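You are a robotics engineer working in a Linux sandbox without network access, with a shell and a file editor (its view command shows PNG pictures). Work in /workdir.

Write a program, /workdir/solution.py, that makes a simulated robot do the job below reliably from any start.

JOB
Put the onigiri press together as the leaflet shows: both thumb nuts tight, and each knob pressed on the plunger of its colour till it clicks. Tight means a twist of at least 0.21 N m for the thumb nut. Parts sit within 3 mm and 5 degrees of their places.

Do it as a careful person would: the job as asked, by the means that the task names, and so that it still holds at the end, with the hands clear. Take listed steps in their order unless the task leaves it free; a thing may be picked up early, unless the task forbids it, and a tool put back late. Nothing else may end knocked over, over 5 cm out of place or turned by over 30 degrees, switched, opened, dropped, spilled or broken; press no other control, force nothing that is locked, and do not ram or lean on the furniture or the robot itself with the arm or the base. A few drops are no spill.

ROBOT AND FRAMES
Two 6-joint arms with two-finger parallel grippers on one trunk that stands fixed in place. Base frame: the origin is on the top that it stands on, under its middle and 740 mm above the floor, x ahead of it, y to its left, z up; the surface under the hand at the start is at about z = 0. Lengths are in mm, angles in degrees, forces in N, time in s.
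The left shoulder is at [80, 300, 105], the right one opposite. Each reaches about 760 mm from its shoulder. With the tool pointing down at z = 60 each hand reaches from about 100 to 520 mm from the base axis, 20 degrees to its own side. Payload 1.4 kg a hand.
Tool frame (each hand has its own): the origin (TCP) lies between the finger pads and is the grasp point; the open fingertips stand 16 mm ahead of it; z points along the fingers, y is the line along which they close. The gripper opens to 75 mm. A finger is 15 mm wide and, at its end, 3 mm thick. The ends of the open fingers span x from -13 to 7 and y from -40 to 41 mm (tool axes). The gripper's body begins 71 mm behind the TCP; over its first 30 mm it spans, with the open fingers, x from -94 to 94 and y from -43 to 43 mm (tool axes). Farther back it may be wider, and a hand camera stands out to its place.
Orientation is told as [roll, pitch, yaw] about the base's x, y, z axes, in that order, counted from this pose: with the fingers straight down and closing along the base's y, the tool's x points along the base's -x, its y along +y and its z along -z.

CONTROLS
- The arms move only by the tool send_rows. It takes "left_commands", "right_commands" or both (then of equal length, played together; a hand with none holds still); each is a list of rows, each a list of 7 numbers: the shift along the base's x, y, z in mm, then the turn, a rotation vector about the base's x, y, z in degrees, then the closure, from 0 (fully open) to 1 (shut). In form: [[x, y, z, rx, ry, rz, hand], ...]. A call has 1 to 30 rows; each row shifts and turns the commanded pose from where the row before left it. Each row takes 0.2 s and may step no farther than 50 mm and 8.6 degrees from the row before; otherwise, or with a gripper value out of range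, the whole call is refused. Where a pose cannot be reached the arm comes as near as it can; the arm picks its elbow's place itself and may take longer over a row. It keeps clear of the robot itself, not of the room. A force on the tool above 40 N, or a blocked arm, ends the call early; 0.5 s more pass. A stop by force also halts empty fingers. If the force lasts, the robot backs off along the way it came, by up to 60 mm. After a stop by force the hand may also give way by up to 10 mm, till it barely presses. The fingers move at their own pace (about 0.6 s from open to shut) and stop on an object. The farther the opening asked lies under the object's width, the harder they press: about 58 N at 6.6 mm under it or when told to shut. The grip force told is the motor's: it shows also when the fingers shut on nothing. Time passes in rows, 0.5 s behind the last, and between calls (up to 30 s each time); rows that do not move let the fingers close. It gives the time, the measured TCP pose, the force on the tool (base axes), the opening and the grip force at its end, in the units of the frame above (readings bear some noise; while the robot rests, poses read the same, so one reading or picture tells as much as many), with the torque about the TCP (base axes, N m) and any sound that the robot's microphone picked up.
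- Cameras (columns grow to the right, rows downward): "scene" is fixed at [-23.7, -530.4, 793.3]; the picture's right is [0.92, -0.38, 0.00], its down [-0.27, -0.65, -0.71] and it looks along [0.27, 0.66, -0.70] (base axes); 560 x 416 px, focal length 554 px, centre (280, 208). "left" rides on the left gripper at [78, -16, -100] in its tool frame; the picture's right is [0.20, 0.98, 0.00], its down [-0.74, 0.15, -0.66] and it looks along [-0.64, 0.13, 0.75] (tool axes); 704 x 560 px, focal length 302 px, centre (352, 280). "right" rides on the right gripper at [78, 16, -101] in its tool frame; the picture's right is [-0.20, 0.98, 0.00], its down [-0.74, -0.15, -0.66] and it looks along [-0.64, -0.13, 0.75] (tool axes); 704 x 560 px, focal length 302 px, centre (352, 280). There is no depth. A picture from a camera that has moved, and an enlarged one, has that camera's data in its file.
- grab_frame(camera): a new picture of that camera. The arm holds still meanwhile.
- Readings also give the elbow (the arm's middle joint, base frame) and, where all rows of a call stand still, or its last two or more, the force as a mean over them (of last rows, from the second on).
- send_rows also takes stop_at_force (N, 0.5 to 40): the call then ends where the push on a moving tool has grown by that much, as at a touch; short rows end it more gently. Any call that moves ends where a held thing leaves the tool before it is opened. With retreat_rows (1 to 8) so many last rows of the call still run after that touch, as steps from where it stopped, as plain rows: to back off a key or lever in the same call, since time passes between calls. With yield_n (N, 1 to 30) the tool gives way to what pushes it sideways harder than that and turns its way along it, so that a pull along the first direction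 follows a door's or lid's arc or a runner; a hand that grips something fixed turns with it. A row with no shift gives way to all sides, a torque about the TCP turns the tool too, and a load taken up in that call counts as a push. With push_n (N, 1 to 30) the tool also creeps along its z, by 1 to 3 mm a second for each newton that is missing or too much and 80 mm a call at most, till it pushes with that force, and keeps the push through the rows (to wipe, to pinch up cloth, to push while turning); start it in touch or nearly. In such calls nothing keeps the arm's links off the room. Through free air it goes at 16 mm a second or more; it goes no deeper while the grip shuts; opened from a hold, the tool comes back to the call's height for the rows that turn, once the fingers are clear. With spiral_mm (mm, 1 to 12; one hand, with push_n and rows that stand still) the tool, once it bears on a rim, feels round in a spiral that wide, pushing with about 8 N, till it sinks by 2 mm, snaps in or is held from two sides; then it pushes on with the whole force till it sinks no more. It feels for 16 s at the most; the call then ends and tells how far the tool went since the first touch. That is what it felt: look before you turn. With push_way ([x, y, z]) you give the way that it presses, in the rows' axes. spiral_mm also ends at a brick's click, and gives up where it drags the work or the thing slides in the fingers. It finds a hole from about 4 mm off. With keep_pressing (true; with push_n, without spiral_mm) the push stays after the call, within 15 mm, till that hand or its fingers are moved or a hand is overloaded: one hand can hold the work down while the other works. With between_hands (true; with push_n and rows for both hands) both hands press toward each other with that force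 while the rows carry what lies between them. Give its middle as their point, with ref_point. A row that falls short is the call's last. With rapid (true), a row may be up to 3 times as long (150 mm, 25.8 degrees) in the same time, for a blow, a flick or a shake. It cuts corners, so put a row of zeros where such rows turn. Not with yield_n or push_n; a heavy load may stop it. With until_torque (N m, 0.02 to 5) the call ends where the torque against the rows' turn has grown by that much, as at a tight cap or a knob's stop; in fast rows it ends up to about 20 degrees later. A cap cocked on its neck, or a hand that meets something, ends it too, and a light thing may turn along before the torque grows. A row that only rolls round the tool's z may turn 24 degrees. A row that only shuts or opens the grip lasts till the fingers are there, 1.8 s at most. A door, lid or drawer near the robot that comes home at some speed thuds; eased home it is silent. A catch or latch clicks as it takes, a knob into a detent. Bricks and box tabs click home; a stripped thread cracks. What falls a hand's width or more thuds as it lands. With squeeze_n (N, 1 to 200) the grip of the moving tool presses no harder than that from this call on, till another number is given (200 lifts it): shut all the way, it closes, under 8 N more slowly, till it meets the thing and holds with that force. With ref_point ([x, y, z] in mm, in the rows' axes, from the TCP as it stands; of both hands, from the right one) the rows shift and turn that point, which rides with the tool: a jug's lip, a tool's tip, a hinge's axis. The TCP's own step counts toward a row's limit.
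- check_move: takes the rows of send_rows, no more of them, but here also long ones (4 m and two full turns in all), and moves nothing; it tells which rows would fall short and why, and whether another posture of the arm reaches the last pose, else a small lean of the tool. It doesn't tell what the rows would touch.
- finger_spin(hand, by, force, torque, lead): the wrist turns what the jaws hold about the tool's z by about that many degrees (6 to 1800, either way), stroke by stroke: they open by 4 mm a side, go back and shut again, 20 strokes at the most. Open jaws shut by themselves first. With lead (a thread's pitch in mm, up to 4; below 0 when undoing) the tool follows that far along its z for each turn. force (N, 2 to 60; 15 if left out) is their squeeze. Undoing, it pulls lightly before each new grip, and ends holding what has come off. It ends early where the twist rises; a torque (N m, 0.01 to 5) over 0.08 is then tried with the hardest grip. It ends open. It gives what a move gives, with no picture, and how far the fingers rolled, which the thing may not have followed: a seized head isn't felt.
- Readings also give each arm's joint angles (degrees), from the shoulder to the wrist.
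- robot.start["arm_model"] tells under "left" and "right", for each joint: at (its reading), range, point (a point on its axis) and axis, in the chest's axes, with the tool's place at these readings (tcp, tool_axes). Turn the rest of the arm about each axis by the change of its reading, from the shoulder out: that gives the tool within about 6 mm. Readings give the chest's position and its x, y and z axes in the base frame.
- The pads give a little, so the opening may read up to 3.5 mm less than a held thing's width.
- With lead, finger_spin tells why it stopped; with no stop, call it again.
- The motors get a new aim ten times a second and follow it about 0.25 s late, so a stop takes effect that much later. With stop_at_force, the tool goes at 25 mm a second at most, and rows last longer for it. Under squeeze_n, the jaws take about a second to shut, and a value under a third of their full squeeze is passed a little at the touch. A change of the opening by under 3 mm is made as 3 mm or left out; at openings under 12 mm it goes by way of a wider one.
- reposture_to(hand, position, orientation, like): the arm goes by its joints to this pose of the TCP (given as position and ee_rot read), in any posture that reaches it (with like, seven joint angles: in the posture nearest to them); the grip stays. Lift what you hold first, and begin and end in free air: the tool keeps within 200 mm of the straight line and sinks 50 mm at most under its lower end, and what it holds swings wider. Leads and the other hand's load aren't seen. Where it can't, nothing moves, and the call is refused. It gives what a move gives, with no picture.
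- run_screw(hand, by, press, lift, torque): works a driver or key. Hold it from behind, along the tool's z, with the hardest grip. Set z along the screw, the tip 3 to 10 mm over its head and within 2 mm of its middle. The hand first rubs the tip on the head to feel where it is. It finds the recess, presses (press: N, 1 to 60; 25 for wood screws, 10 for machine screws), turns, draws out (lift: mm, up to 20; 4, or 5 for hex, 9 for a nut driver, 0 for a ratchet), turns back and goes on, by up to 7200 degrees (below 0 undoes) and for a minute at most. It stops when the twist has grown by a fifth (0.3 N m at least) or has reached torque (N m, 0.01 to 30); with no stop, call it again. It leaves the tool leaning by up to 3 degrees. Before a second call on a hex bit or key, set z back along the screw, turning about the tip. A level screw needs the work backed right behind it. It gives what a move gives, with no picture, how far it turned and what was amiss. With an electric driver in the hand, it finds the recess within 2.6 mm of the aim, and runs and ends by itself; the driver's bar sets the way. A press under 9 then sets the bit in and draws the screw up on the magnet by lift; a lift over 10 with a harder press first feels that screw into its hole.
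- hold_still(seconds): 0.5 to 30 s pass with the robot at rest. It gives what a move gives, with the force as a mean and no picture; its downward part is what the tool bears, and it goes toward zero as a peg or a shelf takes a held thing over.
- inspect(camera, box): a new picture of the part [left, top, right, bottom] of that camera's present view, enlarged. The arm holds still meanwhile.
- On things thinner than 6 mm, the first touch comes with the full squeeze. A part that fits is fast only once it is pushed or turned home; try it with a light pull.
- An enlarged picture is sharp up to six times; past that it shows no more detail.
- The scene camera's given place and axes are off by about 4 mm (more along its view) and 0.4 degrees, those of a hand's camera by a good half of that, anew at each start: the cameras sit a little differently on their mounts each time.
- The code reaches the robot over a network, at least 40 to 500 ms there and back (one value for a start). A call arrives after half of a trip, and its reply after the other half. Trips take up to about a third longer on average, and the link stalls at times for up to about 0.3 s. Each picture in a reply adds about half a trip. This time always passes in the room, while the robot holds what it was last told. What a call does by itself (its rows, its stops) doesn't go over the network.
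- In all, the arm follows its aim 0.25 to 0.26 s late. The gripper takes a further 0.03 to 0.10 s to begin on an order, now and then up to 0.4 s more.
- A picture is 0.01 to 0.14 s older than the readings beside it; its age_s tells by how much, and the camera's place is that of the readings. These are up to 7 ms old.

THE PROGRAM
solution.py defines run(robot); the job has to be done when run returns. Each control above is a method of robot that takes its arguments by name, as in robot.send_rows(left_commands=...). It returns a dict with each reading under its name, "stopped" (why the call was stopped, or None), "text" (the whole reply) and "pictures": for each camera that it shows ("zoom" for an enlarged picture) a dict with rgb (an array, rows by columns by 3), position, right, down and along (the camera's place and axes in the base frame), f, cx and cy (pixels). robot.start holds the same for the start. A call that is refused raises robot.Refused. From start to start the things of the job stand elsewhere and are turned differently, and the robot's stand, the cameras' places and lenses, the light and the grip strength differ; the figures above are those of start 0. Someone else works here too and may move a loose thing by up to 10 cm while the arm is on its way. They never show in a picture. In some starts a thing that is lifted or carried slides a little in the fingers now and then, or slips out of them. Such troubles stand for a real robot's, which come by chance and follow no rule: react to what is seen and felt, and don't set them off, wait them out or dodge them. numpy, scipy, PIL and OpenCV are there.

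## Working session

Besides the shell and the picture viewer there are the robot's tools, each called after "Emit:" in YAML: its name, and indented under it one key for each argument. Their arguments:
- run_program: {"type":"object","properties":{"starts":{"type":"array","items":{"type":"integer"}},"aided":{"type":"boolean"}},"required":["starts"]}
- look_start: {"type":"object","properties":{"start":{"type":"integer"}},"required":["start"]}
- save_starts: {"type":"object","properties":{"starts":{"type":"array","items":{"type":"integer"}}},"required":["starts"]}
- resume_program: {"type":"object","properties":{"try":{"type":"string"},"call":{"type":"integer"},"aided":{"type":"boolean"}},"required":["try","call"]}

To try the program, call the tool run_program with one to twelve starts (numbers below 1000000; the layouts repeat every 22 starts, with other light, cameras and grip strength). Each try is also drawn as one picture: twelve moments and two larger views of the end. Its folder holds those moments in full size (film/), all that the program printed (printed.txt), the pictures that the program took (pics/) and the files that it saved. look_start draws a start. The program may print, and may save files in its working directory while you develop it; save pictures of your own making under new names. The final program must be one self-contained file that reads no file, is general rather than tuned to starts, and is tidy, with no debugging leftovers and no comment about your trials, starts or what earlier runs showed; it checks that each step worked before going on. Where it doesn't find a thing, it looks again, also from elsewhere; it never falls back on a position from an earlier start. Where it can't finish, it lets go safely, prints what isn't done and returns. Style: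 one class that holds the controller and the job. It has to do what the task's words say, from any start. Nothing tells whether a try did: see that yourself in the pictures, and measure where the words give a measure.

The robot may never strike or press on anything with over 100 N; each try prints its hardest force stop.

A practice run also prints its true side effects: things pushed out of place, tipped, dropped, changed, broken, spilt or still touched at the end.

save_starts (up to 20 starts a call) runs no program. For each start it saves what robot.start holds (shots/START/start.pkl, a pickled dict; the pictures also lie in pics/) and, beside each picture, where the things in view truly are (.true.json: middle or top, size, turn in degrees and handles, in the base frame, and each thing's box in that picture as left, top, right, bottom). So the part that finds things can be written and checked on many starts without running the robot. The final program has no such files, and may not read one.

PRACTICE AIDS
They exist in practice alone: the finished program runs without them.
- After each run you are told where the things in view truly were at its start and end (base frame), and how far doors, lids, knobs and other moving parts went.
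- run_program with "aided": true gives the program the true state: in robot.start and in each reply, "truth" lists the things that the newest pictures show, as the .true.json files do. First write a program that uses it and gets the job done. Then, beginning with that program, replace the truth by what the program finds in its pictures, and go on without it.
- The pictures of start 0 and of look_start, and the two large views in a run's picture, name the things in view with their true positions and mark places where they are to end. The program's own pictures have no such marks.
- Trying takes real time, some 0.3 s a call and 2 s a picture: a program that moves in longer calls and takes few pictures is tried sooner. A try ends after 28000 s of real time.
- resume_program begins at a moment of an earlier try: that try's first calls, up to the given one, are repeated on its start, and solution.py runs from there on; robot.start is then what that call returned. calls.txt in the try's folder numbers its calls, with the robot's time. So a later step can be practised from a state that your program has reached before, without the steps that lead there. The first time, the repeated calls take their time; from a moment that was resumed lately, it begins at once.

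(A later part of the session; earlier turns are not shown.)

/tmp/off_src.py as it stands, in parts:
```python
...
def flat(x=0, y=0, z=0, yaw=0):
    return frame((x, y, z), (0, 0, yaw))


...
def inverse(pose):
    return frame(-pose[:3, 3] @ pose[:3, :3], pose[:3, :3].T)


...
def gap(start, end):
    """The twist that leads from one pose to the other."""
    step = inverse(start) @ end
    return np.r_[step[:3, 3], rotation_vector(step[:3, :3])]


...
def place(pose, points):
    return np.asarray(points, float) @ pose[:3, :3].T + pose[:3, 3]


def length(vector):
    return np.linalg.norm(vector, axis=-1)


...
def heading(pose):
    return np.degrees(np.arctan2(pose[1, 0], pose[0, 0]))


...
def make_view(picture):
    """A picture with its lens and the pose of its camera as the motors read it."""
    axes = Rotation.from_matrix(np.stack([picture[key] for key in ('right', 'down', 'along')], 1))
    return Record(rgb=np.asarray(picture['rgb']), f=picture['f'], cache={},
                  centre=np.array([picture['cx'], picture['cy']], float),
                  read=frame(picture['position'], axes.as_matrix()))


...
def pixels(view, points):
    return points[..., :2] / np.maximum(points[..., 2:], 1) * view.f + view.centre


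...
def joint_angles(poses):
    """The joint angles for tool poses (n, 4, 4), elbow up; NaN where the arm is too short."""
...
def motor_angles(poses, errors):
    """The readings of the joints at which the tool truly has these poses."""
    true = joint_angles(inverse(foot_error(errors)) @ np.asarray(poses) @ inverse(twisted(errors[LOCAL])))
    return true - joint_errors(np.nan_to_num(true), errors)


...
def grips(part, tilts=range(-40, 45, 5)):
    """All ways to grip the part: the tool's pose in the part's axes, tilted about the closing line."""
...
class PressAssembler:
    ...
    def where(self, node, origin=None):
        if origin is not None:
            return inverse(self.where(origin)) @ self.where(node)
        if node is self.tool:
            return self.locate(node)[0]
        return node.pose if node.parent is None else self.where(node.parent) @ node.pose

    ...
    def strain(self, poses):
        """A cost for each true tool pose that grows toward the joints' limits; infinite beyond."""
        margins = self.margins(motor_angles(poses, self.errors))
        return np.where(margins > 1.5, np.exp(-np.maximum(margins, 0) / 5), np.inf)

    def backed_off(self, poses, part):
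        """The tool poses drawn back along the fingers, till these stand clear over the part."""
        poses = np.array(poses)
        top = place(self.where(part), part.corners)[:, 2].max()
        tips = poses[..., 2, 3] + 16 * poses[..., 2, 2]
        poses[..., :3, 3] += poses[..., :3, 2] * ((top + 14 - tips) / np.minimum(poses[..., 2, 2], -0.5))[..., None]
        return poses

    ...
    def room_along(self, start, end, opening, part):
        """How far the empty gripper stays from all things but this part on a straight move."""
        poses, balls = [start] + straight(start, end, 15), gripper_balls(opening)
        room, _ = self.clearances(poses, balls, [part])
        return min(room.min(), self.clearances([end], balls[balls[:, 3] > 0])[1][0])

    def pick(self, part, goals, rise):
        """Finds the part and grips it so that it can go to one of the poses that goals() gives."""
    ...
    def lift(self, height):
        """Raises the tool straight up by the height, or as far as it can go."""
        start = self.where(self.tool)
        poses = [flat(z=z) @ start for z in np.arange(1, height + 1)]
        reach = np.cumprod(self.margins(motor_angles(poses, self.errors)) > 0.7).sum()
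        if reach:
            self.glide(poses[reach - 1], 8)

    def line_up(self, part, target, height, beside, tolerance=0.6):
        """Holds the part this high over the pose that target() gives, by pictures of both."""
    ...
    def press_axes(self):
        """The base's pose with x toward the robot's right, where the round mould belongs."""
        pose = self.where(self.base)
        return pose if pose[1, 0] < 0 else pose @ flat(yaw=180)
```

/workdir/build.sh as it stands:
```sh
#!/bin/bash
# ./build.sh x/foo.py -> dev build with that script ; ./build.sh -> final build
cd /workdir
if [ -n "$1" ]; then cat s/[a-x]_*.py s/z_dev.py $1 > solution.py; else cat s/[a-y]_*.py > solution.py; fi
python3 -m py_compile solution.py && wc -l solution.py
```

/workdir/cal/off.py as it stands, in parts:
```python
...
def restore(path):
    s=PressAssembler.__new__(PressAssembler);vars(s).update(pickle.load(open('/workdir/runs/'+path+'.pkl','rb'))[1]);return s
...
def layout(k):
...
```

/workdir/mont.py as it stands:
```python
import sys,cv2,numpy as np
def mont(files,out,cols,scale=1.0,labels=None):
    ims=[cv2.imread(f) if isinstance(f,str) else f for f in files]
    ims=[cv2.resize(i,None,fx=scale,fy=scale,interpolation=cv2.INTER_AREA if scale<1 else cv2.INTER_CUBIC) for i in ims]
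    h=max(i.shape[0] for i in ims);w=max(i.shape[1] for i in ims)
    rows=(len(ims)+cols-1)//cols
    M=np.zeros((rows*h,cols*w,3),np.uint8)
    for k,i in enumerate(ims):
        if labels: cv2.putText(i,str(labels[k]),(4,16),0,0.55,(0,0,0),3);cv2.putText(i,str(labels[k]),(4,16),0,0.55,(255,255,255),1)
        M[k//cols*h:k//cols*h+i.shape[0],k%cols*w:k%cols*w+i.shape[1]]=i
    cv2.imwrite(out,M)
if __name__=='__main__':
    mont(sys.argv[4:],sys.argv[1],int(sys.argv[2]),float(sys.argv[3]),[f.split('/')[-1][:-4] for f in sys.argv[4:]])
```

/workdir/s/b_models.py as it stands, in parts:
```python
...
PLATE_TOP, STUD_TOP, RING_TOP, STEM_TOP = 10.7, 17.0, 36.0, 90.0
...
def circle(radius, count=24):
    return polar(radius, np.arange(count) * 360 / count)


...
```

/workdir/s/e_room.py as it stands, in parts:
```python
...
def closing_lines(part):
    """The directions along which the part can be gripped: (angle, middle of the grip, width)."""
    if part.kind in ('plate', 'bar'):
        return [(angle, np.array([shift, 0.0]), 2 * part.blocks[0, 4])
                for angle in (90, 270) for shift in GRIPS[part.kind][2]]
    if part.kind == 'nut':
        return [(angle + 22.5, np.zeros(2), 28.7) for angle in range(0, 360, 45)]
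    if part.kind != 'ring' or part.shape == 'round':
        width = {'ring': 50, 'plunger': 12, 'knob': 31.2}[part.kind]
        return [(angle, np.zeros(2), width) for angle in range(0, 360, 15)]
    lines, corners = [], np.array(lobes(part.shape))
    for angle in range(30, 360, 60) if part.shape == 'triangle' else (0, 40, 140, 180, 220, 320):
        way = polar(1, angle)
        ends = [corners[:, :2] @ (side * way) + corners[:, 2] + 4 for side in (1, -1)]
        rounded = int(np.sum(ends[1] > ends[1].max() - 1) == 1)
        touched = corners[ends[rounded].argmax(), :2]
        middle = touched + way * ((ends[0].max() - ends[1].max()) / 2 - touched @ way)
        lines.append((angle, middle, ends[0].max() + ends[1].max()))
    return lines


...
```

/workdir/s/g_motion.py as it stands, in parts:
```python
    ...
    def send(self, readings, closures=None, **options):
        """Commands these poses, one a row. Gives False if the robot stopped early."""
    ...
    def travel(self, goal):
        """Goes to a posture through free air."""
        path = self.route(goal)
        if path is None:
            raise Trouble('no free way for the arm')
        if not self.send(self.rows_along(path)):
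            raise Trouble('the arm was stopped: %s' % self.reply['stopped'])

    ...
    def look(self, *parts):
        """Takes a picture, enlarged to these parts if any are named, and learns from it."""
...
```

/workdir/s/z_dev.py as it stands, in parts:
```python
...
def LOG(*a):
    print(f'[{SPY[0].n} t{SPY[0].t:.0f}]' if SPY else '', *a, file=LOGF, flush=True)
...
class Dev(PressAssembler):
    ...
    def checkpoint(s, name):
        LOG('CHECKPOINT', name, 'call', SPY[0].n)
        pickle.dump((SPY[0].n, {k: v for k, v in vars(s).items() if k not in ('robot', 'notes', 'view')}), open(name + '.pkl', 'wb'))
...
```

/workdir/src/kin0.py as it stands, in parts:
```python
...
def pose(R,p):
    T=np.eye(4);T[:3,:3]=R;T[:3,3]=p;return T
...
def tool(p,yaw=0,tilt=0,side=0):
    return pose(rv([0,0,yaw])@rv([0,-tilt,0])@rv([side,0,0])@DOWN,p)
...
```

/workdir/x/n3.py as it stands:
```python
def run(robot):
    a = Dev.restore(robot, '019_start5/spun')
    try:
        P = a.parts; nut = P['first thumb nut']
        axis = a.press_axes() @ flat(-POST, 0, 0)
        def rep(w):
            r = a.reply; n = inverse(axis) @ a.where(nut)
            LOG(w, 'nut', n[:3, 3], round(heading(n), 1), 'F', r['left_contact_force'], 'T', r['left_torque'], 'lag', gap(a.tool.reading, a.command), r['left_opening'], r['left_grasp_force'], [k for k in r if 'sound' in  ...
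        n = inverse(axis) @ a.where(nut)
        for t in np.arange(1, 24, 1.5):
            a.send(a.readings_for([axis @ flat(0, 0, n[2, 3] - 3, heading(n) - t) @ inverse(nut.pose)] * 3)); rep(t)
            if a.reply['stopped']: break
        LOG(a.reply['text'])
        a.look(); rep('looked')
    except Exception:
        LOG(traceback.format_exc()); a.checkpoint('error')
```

```bash
cd /workdir; d=$(ls -d runs/*/ | tail -1); echo $d; cut -c1-200 $d/log.txt
```

```text
runs/020_start5/
[337 t543] 1.0 nut [  0.48  -0.64 102.33] 110.0 F [0.1, 0.9, 1.6] T [-0.19, 0.01, -0.02] lag [-0.4   0.54  3.18  0.01  0.27  0.8 ] 27.8 56.0 []
[338 t544] 2.5 nut [  0.39  -0.64 102.23] 109.8 F [0.0, 1.9, 2.7] T [-0.15, 0.02, 0.15] lag [-0.44  0.47  3.08  0.03  0.27  2.1 ] 27.8 55.7 []
[339 t545] 4.0 nut [  0.5   -0.64 102.33] 109.6 F [0.2, 0.2, 1.2] T [-0.02, 0.06, 0.27] lag [-0.46  0.6   3.17  0.05  0.27  3.4 ] 27.8 56.2 []
[340 t546] 5.5 nut [  0.53  -0.66 102.33] 108.6 F [0.0, 0.5, 2.7] T [0.0, 0.06, 0.34] lag [-0.48  0.63  3.17  0.03  0.28  3.9 ] 27.8 55.6 []
[341 t548] 7.0 nut [  0.53  -0.57 102.22] 107.2 F [-0.4, 0.2, 1.0] T [-0.08, -0.09, 0.38] lag [-0.39  0.66  3.06  0.11  0.28  4.  ] 27.8 56.4 []
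[342 t549] 8.5 nut [  0.56  -0.59 102.22] 106.1 F [-1.0, 0.0, 1.0] T [-0.05, -0.05, 0.4] lag [-0.4   0.7   3.06  0.09  0.28  4.4 ] 27.8 56.1 []
[343 t551] 10.0 nut [  0.46  -0.61 102.31] 104.7 F [1.1, -0.1, 1.5] T [-0.02, 0.01, 0.41] lag [-0.42  0.63  3.16  0.17  0.28  4.5 ] 27.8 56.1 []
[344 t552] 11.5 nut [  0.49  -0.54 102.31] 103.5 F [-0.2, 0.2, 1.8] T [-0.03, -0.02, 0.42] lag [-0.34  0.66  3.15  0.15  0.29  4.8 ] 27.8 55.8 []
[345 t553] 13.0 nut [  0.53  -0.46 102.21] 102.3 F [1.2, 0.4, 3.4] T [-0.02, -0.02, 0.51] lag [-0.26  0.68  3.04  0.13  0.3   5.1 ] 27.8 55.6 []
[346 t555] 14.5 nut [  0.56  -0.51 102.31] 100.9 F [0.1, 1.2, 4.2] T [-0.03, -0.05, 0.52] lag [-0.27  0.72  3.13  0.1   0.2   5.2 ] 27.8 56.2 []
[347 t556] 16.0 nut [  0.55  -0.53 102.3 ] 99.6 F [0.4, -1.0, 2.8] T [0.02, -0.07, 0.55] lag [-0.29  0.75  3.13  0.17  0.21  5.4 ] 27.8 56.2 []
[348 t557] 17.5 nut [  0.59  -0.46 102.3 ] 98.2 F [0.2, 0.0, 3.9] T [0.05, -0.13, 0.59] lag [-0.2   0.76  3.11  0.15  0.21  5.5 ] 27.8 55.9 []
[349 t558] 19.0 nut [  0.61  -0.52 102.3 ] 96.9 F [0.8, -0.5, 3.4] T [-0.05, -0.05, 0.6] lag [-0.22  0.8   3.11  0.12  0.12  5.8 ] 27.8 55.5 []
[350 t560] 20.5 nut [  0.63  -0.46 102.07] 95.7 F [0.5, -0.4, 3.7] T [-0.04, -0.02, 0.59] lag [-0.23  0.83  2.9   0.22  0.43  6.  ] 27.8 55.6 []
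[351 t561] 22.0 nut [  0.67  -0.5  102.06] 94.2 F [1.5, -0.4, 2.9] T [-0.06, 0.02, 0.63] lag [-0.24  0.87  2.89  0.19  0.44  6.  ] 27.8 55.5 []
[352 t562] 23.5 nut [  0.76  -0.47 102.03] 92.8 F [1.2, 0.8, 3.1] T [0.01, -0.12, 0.63] lag [-0.21  1.    2.89  0.37  0.64  6.1 ] 27.8 55.9 []
[352 t562] time_s: 562.4
left_position: [362.9, 297.6, 121.8]
left_ee_rot: [0.6, -2.4, -20.9]
left_contact_force: [1.2, 0.8, 3.1]
left_mean force: [2.01, 0.28, 3.93]
left_torque: [0.01, -0.12, 0.63]
left_opening: 27.8
left_grasp_force: 55.9
left_joint angles: [2.9, 13.7, 0.0, 89.6, 74.3, 89.8, -17.9]
left_elbow: [142.0, 296.1, 362.0]
right_position: [260.2, -419.9, 160.6]
right_ee_rot: [-0.1, -0.1, -30.1]
right_contact_force: [-0.3, 0.4, 0.1]
right_mean force: [-0.03, -0.06, 0.01]
right_torque: [0.02, 0.01, 0.0]
right_opening: 75.0
right_grasp_force: 0.0
right_joint angles: [-30.7, 1.5, 0.0, 95.0, 83.4, 90.1, -0.7]
right_elbow: [82.9, -314.0, 369.1]
left joints allow a turn about the tool's z of: [100.0, -150.0]
chest position: [-0.0, -0.1, 105.0]
chest axes: [[1.0, 0.0, 0.0], [0.0, 1.0, 0.0], [0.0, 0.0, 1.0]]
[353 t562]   look x1.0 0.3s bas q0.58 v0.5; moupla q0.81 v0.3; guibar q0.83 v0.5; hearin q0.95 v0.4; heaplu q0.76 v0.3; pinkno q0.85 v0.3; tririn q0.91 v0.5; triplu q0.72 v0.3; yelkno q0.70 v1.0; rour
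[353 t562] looked nut [  0.17   0.08 102.42] 93.1 F [1.2, 0.8, 3.1] T [0.01, -0.12, 0.63] lag [0.27 0.76 3.09 0.43 0.64 6.1 ] 27.8 55.9 []
```

```bash
cd /workdir; sed -i 's/np.arange(1, 24, 1.5)/np.r_[5, np.arange(12, 90, 6)]/; s/LOG(a.reply\[.text.\])/pass/' x/n3.py; ./build.sh x/n3.py
```

```text
1414 solution.py
```

Emit:
resume_program:
  try: "019_start5"
  call: 336

```text
start 5: the program ran to its end; ended at 560 s after 15 calls; force stops 0; side effects: press nut1 is still touched; picture: runs/021_start5/film.png
truly, at the start (base frame, mm): onigiri press base middle [364.0, 183.0, 57.0], turned -90.0 degrees; mould plate middle [465.0, 170.0, 9.0], turned -88.0 degrees; heart ring middle [187.0, 376.0, 18.0], turned 123.0 degrees; heart plunger middle [105.0, 135.0, 45.0], turned 74.0 degrees; triangle ring middle [101.0, 58.0, 18.0], turned 153.0 degrees; triangle plunger middle [253.0, 5.0, 45.0], turned -172.0 degrees; round ring middle [212.0, 185.0, 18.0], turned -95.0 degrees; round plunger middle [186.0, -77.0, 45.0], turned -74.0 degrees; guide bar middle [534.0, 145.0, 6.0], turned -89.0 degrees; pink knob middle [266.0, 109.0, 15.0], turned 69.0 degrees; yellow knob middle [375.0, 359.0, 15.0], turned -156.0 degrees; green knob middle [229.0, 274.0, 15.0], turned 94.0 degrees; thumb nut middle [509.0, 396.0, 9.0], turned -7.0 degrees; thumb nut middle [519.0, 315.0, 9.0], turned 105.0 degrees; green divider middle [320.0, -275.0, 25.0], turned -90.0 degrees; green divider middle [320.0, -235.0, 25.0], turned -90.0 degrees
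truly, at the end (base frame, mm): onigiri press base middle [364.0, 183.0, 57.0], turned -90.0 degrees; mould plate middle [364.0, 182.0, 29.0], turned -89.0 degrees; heart ring middle [363.0, 246.0, 49.0], turned -89.0 degrees; heart plunger middle [363.0, 245.0, 82.0], turned -89.0 degrees; triangle ring middle [362.0, 179.0, 49.0], turned 150.0 degrees; triangle plunger middle [368.0, 183.0, 82.0], turned -89.0 degrees; round ring middle [365.0, 119.0, 49.0], turned 12.0 degrees; round plunger middle [365.0, 119.0, 82.0], turned -29.0 degrees; guide bar middle [365.0, 183.0, 97.0], turned -89.0 degrees; pink knob middle [266.0, 109.0, 15.0], turned 69.0 degrees; yellow knob middle [375.0, 359.0, 15.0], turned -156.0 degrees; green knob middle [229.0, 274.0, 15.0], turned 94.0 degrees; thumb nut middle [509.0, 396.0, 9.0], turned -7.0 degrees; thumb nut middle [363.0, 299.0, 111.0], turned 63.0 degrees; pink band middle [240.0, -390.0, 50.0], turned -90.0 degrees; bento box middle [370.0, -425.0, 23.0], turned -90.0 degrees
```

```bash
cd /workdir; d=$(ls -d runs/*/ | tail -1); echo $d; cut -c1-200 $d/log.txt
```

```text
runs/021_start5/
[337 t543] 5 nut [  0.33  -0.53 102.22] 108.9 F [0.0, -0.2, 2.3] T [-0.04, 0.02, 0.31] lag [-0.39  0.41  3.07  0.04  0.38  3.7 ] 27.8 56.3 []
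[338 t544] 12 nut [  0.55  -0.45 102.21] 103.0 F [-0.2, -0.3, 1.5] T [0.01, -0.01, 0.48] lag [-0.27  0.64  3.04  0.04  0.29  4.8 ] 27.8 56.2 []
[339 t545] 18 nut [  0.5   -0.47 102.19] 97.8 F [0.2, -0.4, 2.3] T [0.02, -0.13, 0.58] lag [-0.26  0.66  3.01  0.15  0.21  5.6 ] 27.8 55.9 []
[340 t546] 24 nut [  0.64  -0.49 102.36] 92.6 F [1.2, 0.3, 2.3] T [0.06, -0.13, 0.68] lag [-0.19  0.87  3.18  0.26  0.24  6.4 ] 27.8 56.0 []
[341 t548] 30 nut [  0.73  -0.27 102.31] 87.2 F [2.1, -0.7, 4.1] T [-0.07, 0.35, 0.8] lag [0.04 0.88 3.13 0.38 0.47 7.  ] 27.8 55.8 []
[342 t549] 36 nut [  0.75  -0.32 102.36] 82.1 F [1.2, 0.2, 2.4] T [0.1, -0.17, 0.89] lag [0.05 0.96 3.18 0.49 0.41 7.9 ] 28.0 55.8 []
[343 t551] 42 nut [  0.72  -0.21 102.09] 76.6 F [1.0, -0.1, 3.3] T [-0.01, -0.34, 0.96] lag [0.04 0.82 2.92 0.54 0.86 8.41] 28.0 56.1 []
[344 t552] 48 nut [  0.72  -0.27 102.13] 71.5 F [3.1, 0.2, 5.1] T [-0.27, 0.48, 1.16] lag [-0.04  0.83  2.96  0.58  1.01  9.31] 28.0 56.3 []
[345 t553] 54 nut [  0.72  -0.34 102.05] 65.7 F [2.0, -0.6, 2.7] T [-0.1, 0.15, 1.15] lag [-0.12  0.86  2.89  0.71  1.28  9.51] 28.0 56.9 []
[346 t555] 60 nut [  0.61  -0.49 102.19] 60.1 F [4.5, -2.1, 4.9] T [-0.02, 0.1, 1.25] lag [-0.3   0.85  3.02  0.64  1.37  9.92] 28.2 55.6 []
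[347 t556] 66 nut [ -0.75  -1.24 102.28] 51.9 F [0.7, 1.0, 3.6] T [-0.07, -0.25, 0.83] lag [-1.45  0.93  3.17  0.92  0.48  7.7 ] 29.2 55.8 []
[348 t557] 72 nut [ -2.35  -1.58 102.2 ] 45.2 F [0.3, -0.4, 1.8] T [-0.08, -0.28, 0.75] lag [-2.91  0.76  3.09  0.71  0.12  7.09] 29.8 55.9 []
[349 t559] 78 nut [ -4.19  -1.54 102.18] 37.1 F [-0.1, -0.3, 1.5] T [0.01, -0.41, 0.42] lag [-4.41  0.62  3.07  0.59 -0.41  4.98] 29.8 55.7 []
[350 t560] 84 nut [ -5.79  -1.29 102.17] 30.7 F [0.1, 1.9, 1.3] T [-0.01, -0.38, 0.36] lag [-5.8   0.66  3.03  0.52 -0.77  4.56] 29.5 56.2 []
[351 t560]   look x1.0 0.2s bas q0.63 v0.3; pinkno q0.91 v0.5; yelkno q0.82 v1.0 s7; grekno q0.85 v1.0; secthunut q0.61 v1.0; firthunut! q0.13 v0.7
[351 t560] looked nut [ -7.01  -0.85 102.21] 31.0 F [0.1, 1.9, 1.3] T [-0.01, -0.38, 0.36] lag [-5.41  0.3   3.21  0.67 -0.7   4.56] 29.5 56.2 []
```

```bash
cd /workdir
cat > x/k1.py <<'E'
def run(robot):
    a = Dev.restore(robot, '016_start5/bar')
    try:
        P = a.parts; nut = P['yellow knob']; pl = P['triangle plunger']
        def seat():
            p = a.where(pl) @ flat(z=STEM_TOP)
            return flat(*p[:3, 3], heading(a.press_axes()))
        turns = np.arange(0, 360, 15)
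        plan = a.pick(nut, lambda: [seat() @ flat(yaw=t) for t in turns], 12)
        target = lambda: seat() @ flat(yaw=turns[plan.goal])
        LOG('plan', plan.way.tilt, a.width)
        a.lift(25); a.look(nut)
        a.travel(motor_angles([flat(z=15) @ target() @ inverse(nut.pose)], a.errors)[0])
        a.look()
        a.line_up(nut, target, 4, [pl])
        a.turn = turns[plan.goal]
        a.checkpoint('over')
        def rep(w):
            r = a.reply
            LOG(w, 'knob', gap(target(), a.where(nut)), 'F', r['left_contact_force'], 'T', r['left_torque'], 'lag', gap(a.tool.reading, a.command), 'dq', joint_angles(a.command[None])[0] - a.tool.joints)
        rep('over'); LOG(a.tool.joints)
        for k in range(20):
            ok = a.send([flat(z=-3) @ a.command] * 2); rep('down')
            if not ok or 'click' in a.reply['text']: break
        LOG(a.reply['text'][:200], a.reply.keys())
        a.look(nut); rep('looked')
        a.checkpoint('down')
    except Exception:
        LOG(traceback.format_exc()); a.checkpoint('error')
E
./build.sh x/k1.py
```

```text
1427 solution.py
```

Emit:
resume_program:
  try: "016_start5"
  call: 194

```text
start 5: the program ran to its end; ended at 324 s after 37 calls; force stops 0; side effects: press triangle knob is still touched; picture: runs/022_start5/film.png
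truly, at the start (base frame, mm): onigiri press base middle [364.0, 183.0, 57.0], turned -90.0 degrees; mould plate middle [465.0, 170.0, 9.0], turned -88.0 degrees; heart ring middle [187.0, 376.0, 18.0], turned 123.0 degrees; heart plunger middle [105.0, 135.0, 45.0], turned 74.0 degrees; triangle ring middle [101.0, 58.0, 18.0], turned 153.0 degrees; triangle plunger middle [253.0, 5.0, 45.0], turned -172.0 degrees; round ring middle [212.0, 185.0, 18.0], turned -95.0 degrees; round plunger middle [186.0, -77.0, 45.0], turned -74.0 degrees; guide bar middle [534.0, 145.0, 6.0], turned -89.0 degrees; pink knob middle [266.0, 109.0, 15.0], turned 69.0 degrees; yellow knob middle [375.0, 359.0, 15.0], turned -156.0 degrees; green knob middle [229.0, 274.0, 15.0], turned 94.0 degrees; thumb nut middle [509.0, 396.0, 9.0], turned -7.0 degrees; thumb nut middle [519.0, 315.0, 9.0], turned 105.0 degrees; green divider middle [320.0, -275.0, 25.0], turned -90.0 degrees; green divider middle [320.0, -235.0, 25.0], turned -90.0 degrees
truly, at the end (base frame, mm): onigiri press base middle [364.0, 183.0, 57.0], turned -90.0 degrees; mould plate middle [364.0, 182.0, 29.0], turned -90.0 degrees; heart ring middle [363.0, 245.0, 49.0], turned -89.0 degrees; heart plunger middle [363.0, 245.0, 82.0], turned -89.0 degrees; triangle ring middle [363.0, 178.0, 49.0], turned 150.0 degrees; triangle plunger middle [370.0, 181.0, 82.0], turned -89.0 degrees; round ring middle [365.0, 119.0, 49.0], turned 11.0 degrees; round plunger middle [365.0, 119.0, 82.0], turned -30.0 degrees; guide bar middle [365.0, 183.0, 97.0], turned -89.0 degrees; pink knob middle [266.0, 109.0, 15.0], turned 69.0 degrees; yellow knob middle [365.0, 182.0, 128.0], turned 84.0 degrees; green knob middle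 [229.0, 274.0, 15.0], turned 94.0 degrees; thumb nut middle [509.0, 396.0, 9.0], turned -7.0 degrees; thumb nut middle [519.0, 315.0, 9.0], turned 105.0 degrees; pink band middle [240.0, -390.0, 50.0], turned -90.0 degrees; bento box middle [370.0, -425.0, 23.0], turned -90.0 degrees
```

```bash
cd /workdir; d=$(ls -d runs/*/ | tail -1); echo $d; cut -c1-230 $d/log.txt
```

```text
runs/022_start5/
[196 t283]   look x1.0 0.2s bas q0.74 v0.6; guibar! q0.61 v0.4 c0.3; yelkno q0.79 v1.0 c0.6; grekno q0.81 v1.0; secthunut q0.61 v1.0
[198 t285]   look x3.3 0.1s yelkno q0.61 v1.0
[201 t289] plan 10 29.8
[203 t290]   look x3.3 0.1s yelkno! q0.48 v0.8
[205 t296]   look x1.0 0.3s bas q0.52 v0.5; moupla q0.89 v0.3; guibar q0.85 v0.9; hearin q0.82 v0.5; heaplu q0.85 v0.4; tririn q0.79 v0.5; triplu q0.64 v0.4; rourin q0.90 v0.5; rouplu q0.68 v0.3; firthunut q0.80 v1.0; secthunut q0
[210 t301]   look x2.4 0.3s guibar q0.81 v0.5 c0.6; hearin q0.67 v0.5; heaplu q0.72 v0.4; tririn q0.68 v0.5; triplu q0.56 v0.4; rourin q0.79 v0.5; rouplu q0.73 v0.3; firthunut q0.68 v0.9
[210 t301] line_up yellow knob 4 [ 0.13  0.12  0.13  0.1   0.16 -0.11] hand [   1.4     0.01   25.97  137.44 -105.94  -11.9 ]
[210 t301] CHECKPOINT over call 210
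[210 t301] over knob [ 0.13  0.12  4.13  0.1   0.16 -0.11] F [-1.1, 1.7, -1.2] T [-0.01, -0.02, 0.05] lag [ 0.22 -0.93  1.18  0.06  0.06  0.09] dq [ 0.14  0.04  0.23 -0.21 -0.04  0.05]
[210 t301] [21.58 10.74 83.91 73.52 91.13  5.37]
[211 t302] down knob [ 0.38  0.12  1.66 -0.07  0.11 -0.32] F [0.1, 0.4, 0.2] T [-0.01, 0.02, 0.01] lag [ 0.32 -0.68  1.69  0.02 -0.12 -0.12] dq [ 0.1  -0.16  0.59 -0.55  0.01  0.21]
[212 t304] down knob [ 0.8   0.12 -2.24 -0.17  0.09 -0.32] F [0.4, -0.4, 1.3] T [0.02, 0.01, -0.01] lag [ 0.06 -0.24  0.83  0.02 -0.22 -0.12] dq [ 0.02 -0.21  0.45 -0.46  0.01  0.14]
[213 t305] down knob [ 0.24  0.28 -5.44 -0.16  0.09 -0.22] F [-0.4, -0.9, 1.0] T [0.01, 0.03, 0.03] lag [ 0.29 -0.74  0.57  0.04 -0.22 -0.02] dq [ 0.12 -0.25  0.45 -0.42  0.    0.13]
[214 t306] down knob [ 0.96 -0.29 -9.02 -0.35  0.05 -0.31] F [0.0, 0.1, 0.3] T [-0.01, 0.06, -0.01] lag [-0.48 -0.13  0.12  0.02 -0.42 -0.12] dq [ 0.01 -0.29  0.37 -0.49  0.02  0.12]
[215 t307] down knob [  0.69   0.19 -11.83  -0.25   0.07  -0.31] F [0.9, -0.5, 1.0] T [0.01, 0.01, 0.02] lag [ 0.03 -0.27  0.22  0.02 -0.32 -0.12] dq [ 0.04 -0.31  0.42 -0.44  0.02  0.15]
[216 t308] down knob [  0.56  -0.03 -14.02  -0.35   0.05  -0.31] F [1.8, -0.3, 1.3] T [0.01, 0.02, 0.01] lag [ 0.04 -0.44  1.03  0.02 -0.42 -0.12] dq [ 0.07 -0.38  0.69 -0.73  0.03  0.18]
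[217 t309] down knob [  0.65  -0.11 -14.26   0.14   0.17  -0.31] F [0.4, -0.2, 2.7] T [0.03, 0.02, -0.01] lag [ 0.34 -0.35  3.83  0.02  0.08 -0.12] dq [ 0.02  0.11  0.73 -0.77 -0.02  0.14]
[218 t310] down knob [  0.84  -0.08 -14.39   0.55   0.16  -0.33] F [1.2, 0.0, 3.5] T [0.02, 0.12, -0.01] lag [ 0.83 -0.19  6.7  -0.08  0.48 -0.12] dq [ 0.02  0.5   0.93 -0.94  0.04  0.15]
[219 t311] down knob [  0.64   0.27 -14.79   0.55   0.16  -0.33] F [1.1, -0.5, 7.7] T [0.05, 0.1, 0.01] lag [ 1.76 -0.3   9.16 -0.08  0.48 -0.12] dq [ 0.05  0.39  1.65 -1.55  0.05  0.18]
[220 t312] down knob [  0.35   0.3  -15.03   1.23   0.33  -0.34] F [0.4, -0.1, 7.8] T [0.01, 0.09, 0.01] lag [ 2.32 -0.55 11.9  -0.08  1.18 -0.12] dq [ 0.06  1.07  1.46 -1.35 -0.02  0.2 ]
[221 t314] down knob [  0.56   0.5  -15.36   1.74   0.35  -0.36] F [-0.4, 1.6, 8.1] T [0.04, 0.08, 0.01] lag [ 3.02 -0.3  14.52 -0.18  1.68 -0.12] dq [ 0.05  1.55  1.5  -1.35  0.04  0.2 ]
[222 t315] down knob [  0.7    0.71 -15.38   2.03   0.42  -0.36] F [-0.2, -0.3, 9.8] T [0.05, 0.08, 0.01] lag [ 3.87 -0.1  17.4  -0.18  1.98 -0.12] dq [-0.    1.8   1.86 -1.68 -0.    0.16]
[223 t316] down knob [  1.05   1.12 -15.59   2.22   0.47  -0.36] F [2.2, -0.3, 12.4] T [0.09, 0.1, -0.02] lag [ 4.83  0.36 20.05 -0.18  2.18 -0.12] dq [-0.09  1.93  2.34 -2.09 -0.04  0.08]
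[224 t317] down knob [  0.48   1.38 -15.91   2.51   0.54  -0.36] F [-0.1, -0.1, 12.6] T [0.04, 0.08, 0.0] lag [ 5.87 -0.12 22.57 -0.18  2.48 -0.12] dq [-0.01  2.18  2.65 -2.35 -0.05  0.16]
[225 t318] down knob [  0.6    1.58 -16.14   3.11   0.58  -0.38] F [-1.1, 0.8, 11.6] T [0.07, 0.09, 0.03] lag [ 6.76  0.05 25.23 -0.28  3.08 -0.13] dq [-0.01  2.78  2.56 -2.25 -0.01  0.17]
[226 t319] down knob [  0.45   2.28 -16.75   3.31   0.63  -0.39] F [-1.4, 0.1, 14.8] T [0.04, 0.08, 0.01] lag [ 8.08  0.09 27.36 -0.28  3.28 -0.13] dq [-0.02  2.86  3.   -2.57 -0.03  0.18]
[227 t320]    < send_rows None heard: snap
[227 t320] down knob [  0.55   1.69 -17.35   3.41   0.65  -0.39] F [-0.5, 1.1, 17.6] T [0.1, 0.16, -0.02] lag [ 8.15  0.08 29.83 -0.28  3.38 -0.13] dq [-0.03  3.13  3.23 -2.97 -0.04  0.17]
[228 t321] down knob [  0.51   1.62 -17.47   3.79   0.75  -0.29] F [-1.0, 0.4, 17.2] T [0.13, 0.25, 0.0] lag [ 8.92  0.05 32.62 -0.26  3.78 -0.03] dq [-0.05  3.59  3.34 -3.14 -0.11  0.06]
[229 t322] down knob [  0.26   1.82 -17.68   4.11   0.72  -0.31] F [-1.5, 0.9, 19.3] T [0.17, 0.27, -0.03] lag [ 9.99 -0.12 35.23 -0.36  4.08 -0.04] dq [ 0.04  3.9   3.59 -3.4  -0.01  0.15]
[230 t324] down knob [  0.44   2.17 -17.9    4.4    0.79  -0.41] F [-1.3, 1.0, 21.2] T [0.16, 0.29, 0.0] lag [11.13  0.16 37.82 -0.38  4.38 -0.13] dq [-0.02  4.19  3.88 -3.67 -0.03  0.2 ]
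[230 t324] time_s: 323.6
left_position: [361.5, 179.0, 138.3]
left_ee_rot: [-0.4, -16.2, -16.3]
left_contact_force: [-1.3, 1.0, 21.2]
left_torque: [0.16, 0.29, 0.0]
left_opening: 29.5
left_grasp_force: 55.5
left dict_keys(['stopped', 'text', 'time_s', 'left_position', 'left_ee_rot', 'left_contact_force', 'left_torque', 'left_opening', 'left_grasp_force', 'left_joint angles', 'left_elbow', 'right_position', 'right_ee_rot', 'right_cont
[231 t324]   look x3.3 0.2s guibar q0.53 v0.3 s10
[231 t324] looked knob [ -0.82   3.1  -17.07   4.52   0.91  -0.2 ] F [-1.3, 1.0, 21.2] T [0.16, 0.29, 0.0] lag [11.54 -0.58 37.73 -0.28  4.44  0.05] dq [ 0.07  4.17  3.9  -3.62 -0.12  0.11]
[231 t324] CHECKPOINT down call 231
```

```bash
cd /workdir
python3 mont.py v/m.png 3 0.6 runs/022_start5/fit0198.jpg runs/022_start5/fit0203.jpg runs/022_start5/fit0210.jpg; grep -rh "fall" runs/*/printed.txt runs/*/log.txt 2>/dev/null | cut -c1-420 | awk 'NR%9==1' | head -5; grep -l check_move src/*.py
```

```text
{'stopped': None, 'text': 'left hand would fall short: row 1 (row 1: joint 4 at its end (1 is at the shoulder); short by 67.0 mm and 0.0 degrees; no clear posture reaches the last pose from here; it does with the tool turned by [1.0, -15.0, -1.0] degrees about the base axes)', 'left hand would fall short': 'row 1 (row 1: joint 4 at its end (1 is at the shoulder); short by 67.0 mm and 0.0 degrees; no clear posture rea
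src/e4.py
```

View /workdir/v/m.png

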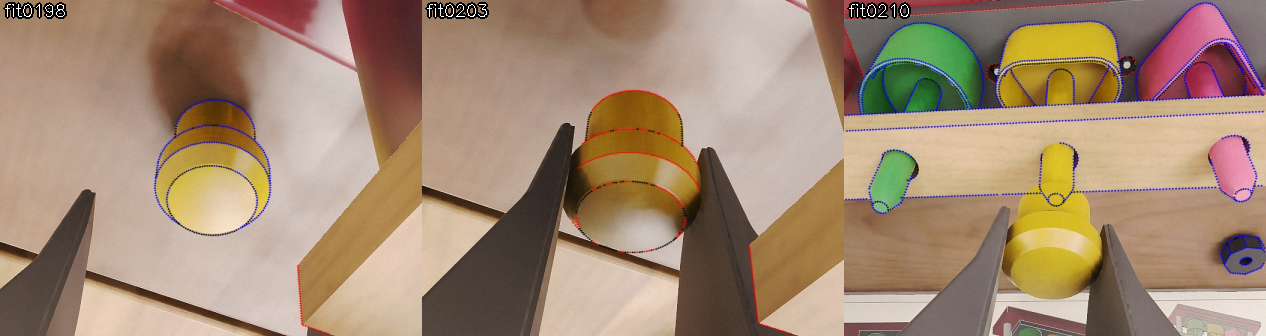

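```bash
cd /workdir; cat src/e4.py | head -30; grep -l "fall short" runs/*/printed.txt; grep -h -o "'text': '[^']*'" runs/*/printed.txt | cut -c1-260 | sort | uniq -c | sort -rn | awk 'NR%3==1' | head; cat cal/p1.py
```

```text
def run(robot):
    x=Ex(robot);h='left';out=open('out.txt','w')
    x.line(h,tool([330,296,150]))
    x.jmove(h,tool([200,520,165],60))
    for g in(0,.5,1):
        x.grip[h]=g;x.grip['right']=g;x.send(h,[x.cmd[h]]*4);x.send('right',[x.cmd['right']]*4)
        print(x.last['left_opening'],x.last['left_grasp_force'],x.last['right_opening'],file=out)
        x.pic(h,None,'f');x.pic('right',None,'f');x.pic(h,[190,150,530,420],'fz')
    x.grip[h]=.4
    x.jmove(h,tool([260,300,150],0))
    a=x.arm[h]
    for z in(22,60,120):
      for yaw in(0,45,90,-90):
        for tilt in(-25,-10,0,15):
            lo=None
            for r in(160,130,110,95,80,65):
                T=tool([60+r,300,z],yaw,tilt);C=x.cmd[h];M=tool([260,300,z],yaw,tilt)
                rows=[[*map(float,B[:3,3]-A[:3,3]),*map(float,torv(B[:3,:3]@A[:3,:3].T)),.4] for A,B in((C,M),(M,T))]
                t=robot.check_move(left_commands=rows)['text']
                if 'every row' not in t: break
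                lo=r
            q=a.ik(T)
            print(z,yaw,tilt,'ok to',lo,None if q is None else np.round(q).astype(int),t[t.find('('):][:75],file=out)
    x.save()
runs/007_start0/printed.txt
      1 'text': 'left hand would fall short: row 1, 2 (row 1: joint 4 at its end (1 is at the shoulder); short by 18.0 mm and 0.0 degrees; no clear posture reaches the last pose from here; it does with the tool turned by [20.0, 23.0, 2.0] degrees about the base axes)'
from off import *
for k in map(int,sys.argv[1:]):
    a=layout(k);P=a.parts;out=[];t0=time.time();Z=20
    steps=[(a.plate,lambda:a.press_axes()@flat(z=Z),10)]
    steps+=[(P[s+' ring'],lambda s=s:a.stud(s)@flat(z=PLATE_TOP),6.5) for s in('heart','triangle','round')]
    steps+=[(P[s+' plunger'],lambda s=s:a.stud(s)@flat(z=STUD_TOP),29.6) for s in('heart','triangle','round')]
    steps+=[(a.bar,lambda:a.press_axes()@flat(z=SHOULDER),36)]
    steps+=[(P[n+' thumb nut'],lambda x=x:a.press_axes()@flat(x,0,102),12) for n,x in(('first',-POST),('second',POST))]
    steps+=[(P[COLOURS[s]+' knob'],lambda s=s:a.stud(s)@flat(z=STUD_TOP+75),15) for s in COLOURS]
    for p,seat,e in steps:
        goals=[seat()@flat(yaw=t) for t in np.arange(0,360,p.period or 15)]
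        pl=a.choose_grip(p,goals,e+12);n=''.join(w[:2] for w in p.name.split())
        out.append(f'{n}:{pl.way.tilt}/{pl.cost:.0f}' if pl else f'**{n}@r{length((p.pose[:3,3]-ARM_FOOT)[:2]):.0f}**')
        a.assume(p,None,goals[pl.goal if pl else 0],ON_TABLE)
    print(k,f'{time.time()-t0:.0f}s',*out,flush=True)
```

```bash
cd /workdir; cut -c1-130 runs/010_start8/out.txt | head -20; grep -h "every row" runs/*/printed.txt | head -1 | cut -c1-200
sed -i 's/else (0, 40, 140, 180, 220, 320):/else (0, 40, 90, 140, 180, 220, 270, 320):/' s/e_room.py; cd cal; (python3 p1.py 1 2 3 13 > /tmp/o1 &  python3 p1.py 16 18 20 > /tmp/o2; wait); cat /tmp/o1 /tmp/o2
```

```text
75.0 0.0 75.0
38.0 0.0 38.0
0.0 40.0 0.0
22 0 -25 ok to 110 [  0   3 137  65  90   0] (row 2: the arm would meet the robot's body; short by 16.0 mm and 0.0 degre
22 0 -10 ok to 160 [  0  -6 138  59  90   0] (row 2: the arm would meet the robot's body; short by 12.0 mm and 0.0 degre
22 0 0 ok to 160 [  0 -18 143  54  90   0] (row 2: the arm would meet the robot's body; short by 34.0 mm and 0.0 degre
22 0 15 ok to None [  0 -27 148  44  90   0] (row 2: the arm would meet the robot's body; short by 34.0 mm and 0.0 degre
22 45 -25 ok to 65 [-29  -7 146  65  83  15] h
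22 45 -10 ok to 80 [-24 -26 151  64  86  21] (row 2: the arm would meet the robot's body; short by 18.0 mm and 0.0 degre
22 45 0 ok to 110 [-14 -30 150  60  90  31] (row 2: the arm would meet the robot's body; short by 3.0 mm and 0.0 degree
22 45 15 ok to 130 [  0 -41 153  57 101  44] (row 2: the arm would meet the robot's body; short by 4.0 mm and 0.0 degree
22 90 -25 ok to 110 [-49 -13 150  63  74  38] (row 2: the arm would meet the robot's body; short by 11.0 mm and 0.0 degre
22 90 -10 ok to 130 [-33 -26 151  61  82  56] (row 2: the arm would meet the robot's body; short by 4.0 mm and 0.0 degree
22 90 0 ok to 130 [-22 -34 152  62  90  68] (row 2: the arm would meet the robot's body; short by 7.0 mm and 0.0 degree
22 90 15 ok to 130 [  0 -37 152  65 105  90] (row 2: the arm would meet the robot's body; short by 8.0 mm and 0.0 degree
22 -90 -25 ok to 110 [ 49 -13 150  63 106 -38] (row 2: the arm would meet the robot's body; short by 8.0 mm and 0.0 degree
22 -90 -10 ok to 110 [ 37 -30 153  63  98 -52] (row 2: the arm would meet the robot's body; short by 14.0 mm and 0.0 degre
22 -90 0 ok to 130 [ 22 -34 152  62  90 -68] (row 2: the arm would meet the robot's body; short by 4.0 mm and 0.0 degree
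22 -90 15 ok to 130 [  0 -37 152  65  75 -90] (row 2: the arm would meet the robot's body; short by 7.0 mm and 0.0 degree
60 0 -25 ok to 95 [  0  -6 135  76  90   0] (row 2: the arm would meet the robot's body; short by 15.0 mm and 0.0 degre
{'stopped': None, 'text': 'every row is in reach', 'every row is in reach': '', 'truth': [{'name': 'onigiri press base', 'centre': [350.0, 170.0, 57.0], 'size': [268.0, 86.0, 114.0], 'yaw': -90.0, 'ti
1 6s mopl:0/2 heri:-20/3 **trri@r269** rori:25/1 hepl:0/1 trpl:15/0 ropl:15/0 guba:10/2 fithnu:0/2 sethnu:5/2 pikn:10/0 yekn:-35/2 grkn:-15/1
2 4s mopl:0/2 **heri@r313** trri:-10/1 rori:15/0 hepl:15/0 trpl:5/0 ropl:10/0 guba:10/2 fithnu:5/2 sethnu:5/2 pikn:10/0 yekn:10/0 grkn:10/0
3 5s mopl:0/2 heri:0/0 trri:0/0 rori:0/0 hepl:5/0 trpl:5/0 ropl:10/0 guba:5/1 fithnu:5/2 sethnu:-5/2 pikn:10/0 yekn:10/0 **grkn@r85**
13 4s mopl:0/2 heri:-10/1 trri:5/0 rori:0/0 hepl:10/0 trpl:-5/1 ropl:5/0 guba:-10/3 fithnu:5/2 sethnu:10/2 pikn:-15/1 yekn:10/0 grkn:10/0
16 4s mopl:10/3 heri:15/1 trri:0/0 rori:0/0 hepl:5/0 trpl:15/0 ropl:10/0 guba:-15/3 fithnu:5/2 **sethnu@r81** pikn:10/0 yekn:10/0 grkn:10/0
18 4s mopl:0/2 **heri@r113** trri:0/0 rori:0/0 hepl:5/0 trpl:5/0 ropl:10/0 guba:-10/3 fithnu:5/2 sethnu:10/2 pikn:10/0 yekn:10/0 grkn:10/0
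20 5s mopl:5/2 **heri@r114** trri:0/0 rori:5/0 hepl:5/1 trpl:30/1 ropl:20/1 guba:-15/3 fithnu:5/2 sethnu:10/2 pikn:10/0 yekn:10/0 grkn:10/0
```

```bash
cd /workdir/cal; cat > p2.py <<'E'
from off import *
for k,n in ((1,'triangle ring'),(2,'heart ring'),(3,'green knob'),(16,'second thumb nut'),(18,'heart ring'),(20,'heart ring')):
    a=layout(k);p=a.parts[n];ways=grips(p);holds=np.array([w.pose for w in ways]);picks=a.where(p)@holds;hov=a.backed_off(picks,p)
    ok=np.isfinite(a.strain(picks)+a.strain(hov))
    rooms=np.array([max(a.room_along(hov[i],picks[i],o,p) for o in (min(ways[i].width+24,75),ways[i].width+12)) if ok[i] else -99 for i in range(len(ways))])
    print(k,n,p.pose[:2,3],'reach',ok.sum(),'room>4',(rooms>4).sum(),'best',[(round(rooms[i],1),ways[i].tilt,motor_angles(picks[[i]],a.errors)[0].round().astype(int).tolist()) for i in np.argsort(-rooms)[:2]])
    print('   near',[(q.name,round(length((q.pose-p.pose)[:2,3]))) for q in a.parts.values() if q is not p and q.pose is not None and length((q.pose-p.pose)[:2,3])<130])
E
python3 p2.py; cd ..; python3 - <<'E'
import cv2,numpy as np
ims=[cv2.resize(cv2.imread(f'shots/{k}/pics/000_scene.png')[20:260,60:340],None,fx=2,fy=2,interpolation=cv2.INTER_CUBIC) for k in (3,16)]
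cv2.imwrite('v/m.png',np.hstack(ims))
E
```

```text
1 triangle ring [93.82 32.78] reach 60 room>4 2 best [(np.float64(13.8), 40, [65, 9, 121, 62, 51, -108]), (np.float64(5.7), 35, [68, 6, 122, 59, 55, -103])]
   near [('heart plunger', 111)]
2 heart ring [ 93.23 -10.79] reach 81 room>4 1 best [(np.float64(4.8), -35, [66, 36, 92, 76, 63, 45]), (np.float64(-2.7), 40, [69, 9, 120, 47, 49, -85])]
   near [('triangle plunger', 104)]
3 green knob [145. 297.] reach 263 room>4 0 best [(np.float64(-3.6), -30, [-17, 4, 138, 68, 83, 12]), (np.float64(-5.7), -10, [-19, -21, 147, 64, 86, 26])]
   near [('heart plunger', 110), ('pink knob', 107), ('triangle ring', 84)]
16 second thumb nut [140. 291.] reach 91 room>4 0 best [(np.float64(-8.6), -30, [-12, 5, 139, 66, 84, 11]), (np.float64(-10.0), -35, [-13, 11, 137, 68, 84, 10])]
   near [('heart plunger', 91), ('triangle ring', 119), ('green knob', 121)]
18 heart ring [169.62 325.5 ] reach 93 room>4 5 best [(np.float64(17.9), -25, [-31, 3, 135, 67, 82, 18]), (np.float64(12.2), -20, [-30, -3, 137, 65, 83, 20])]
   near [('triangle plunger', 115)]
20 heart ring [168.69 333.6 ] reach 94 room>4 9 best [(np.float64(17.1), -20, [-36, -3, 137, 65, 83, 22]), (np.float64(14.2), -25, [-38, 2, 135, 67, 81, 21])]
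   near [('pink knob', 81), ('green knob', 86)]
```

View /workdir/v/m.png

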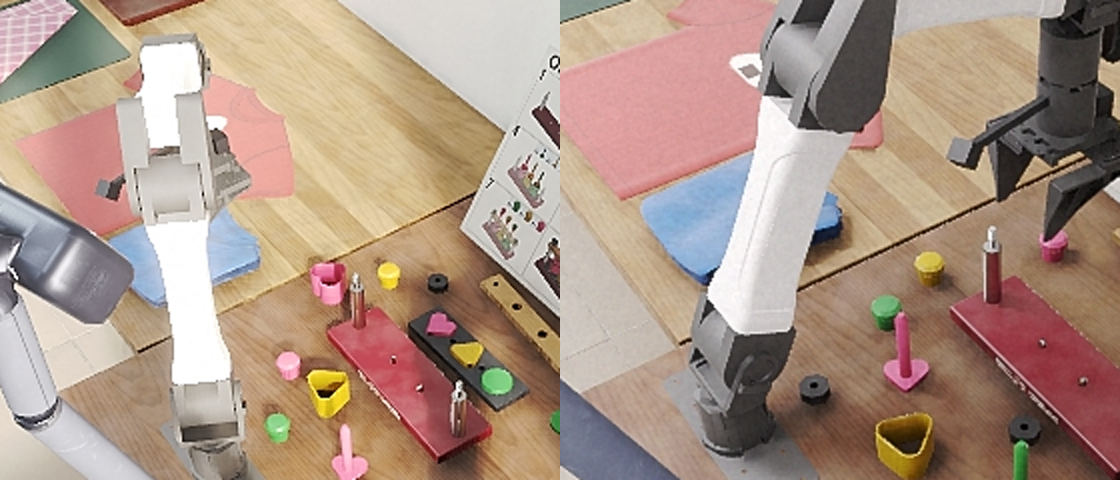

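```bash
cd /workdir/cal; cat > p3.py <<'E'
from off import *
ims=[]
for k in (1,2,16):
    st=pickle.load(open(f'../shots/{k}/start.pkl','rb'));v=make_view(st['pictures']['scene']);im=cv2.resize(v.rgb[...,::-1],None,fx=2,fy=2,interpolation=cv2.INTER_CUBIC)
    print(v.read[:3,3])
    for c,r,zs in (((0,0),50,(0,50,100,200,300)),((60,300),42,(0,70,140))):
        for z in zs:
            P=np.c_[circle(r,40)+c,np.full(40,z)];cv2.polylines(im,[np.int32(2*pixels(v,place(inverse(v.read),P)))],True,(0,255,0),1)
    ims.append(im[150:832,0:560])
cv2.imwrite('../v/m.png',cv2.resize(np.hstack(ims),None,fx=.75,fy=.75,interpolation=cv2.INTER_AREA))
E
python3 p3.py
```

```text
[-101.3 -357.5  896.4]
[-261.6 -488.   672.5]
[-159.5 -406.3  838.1]
```

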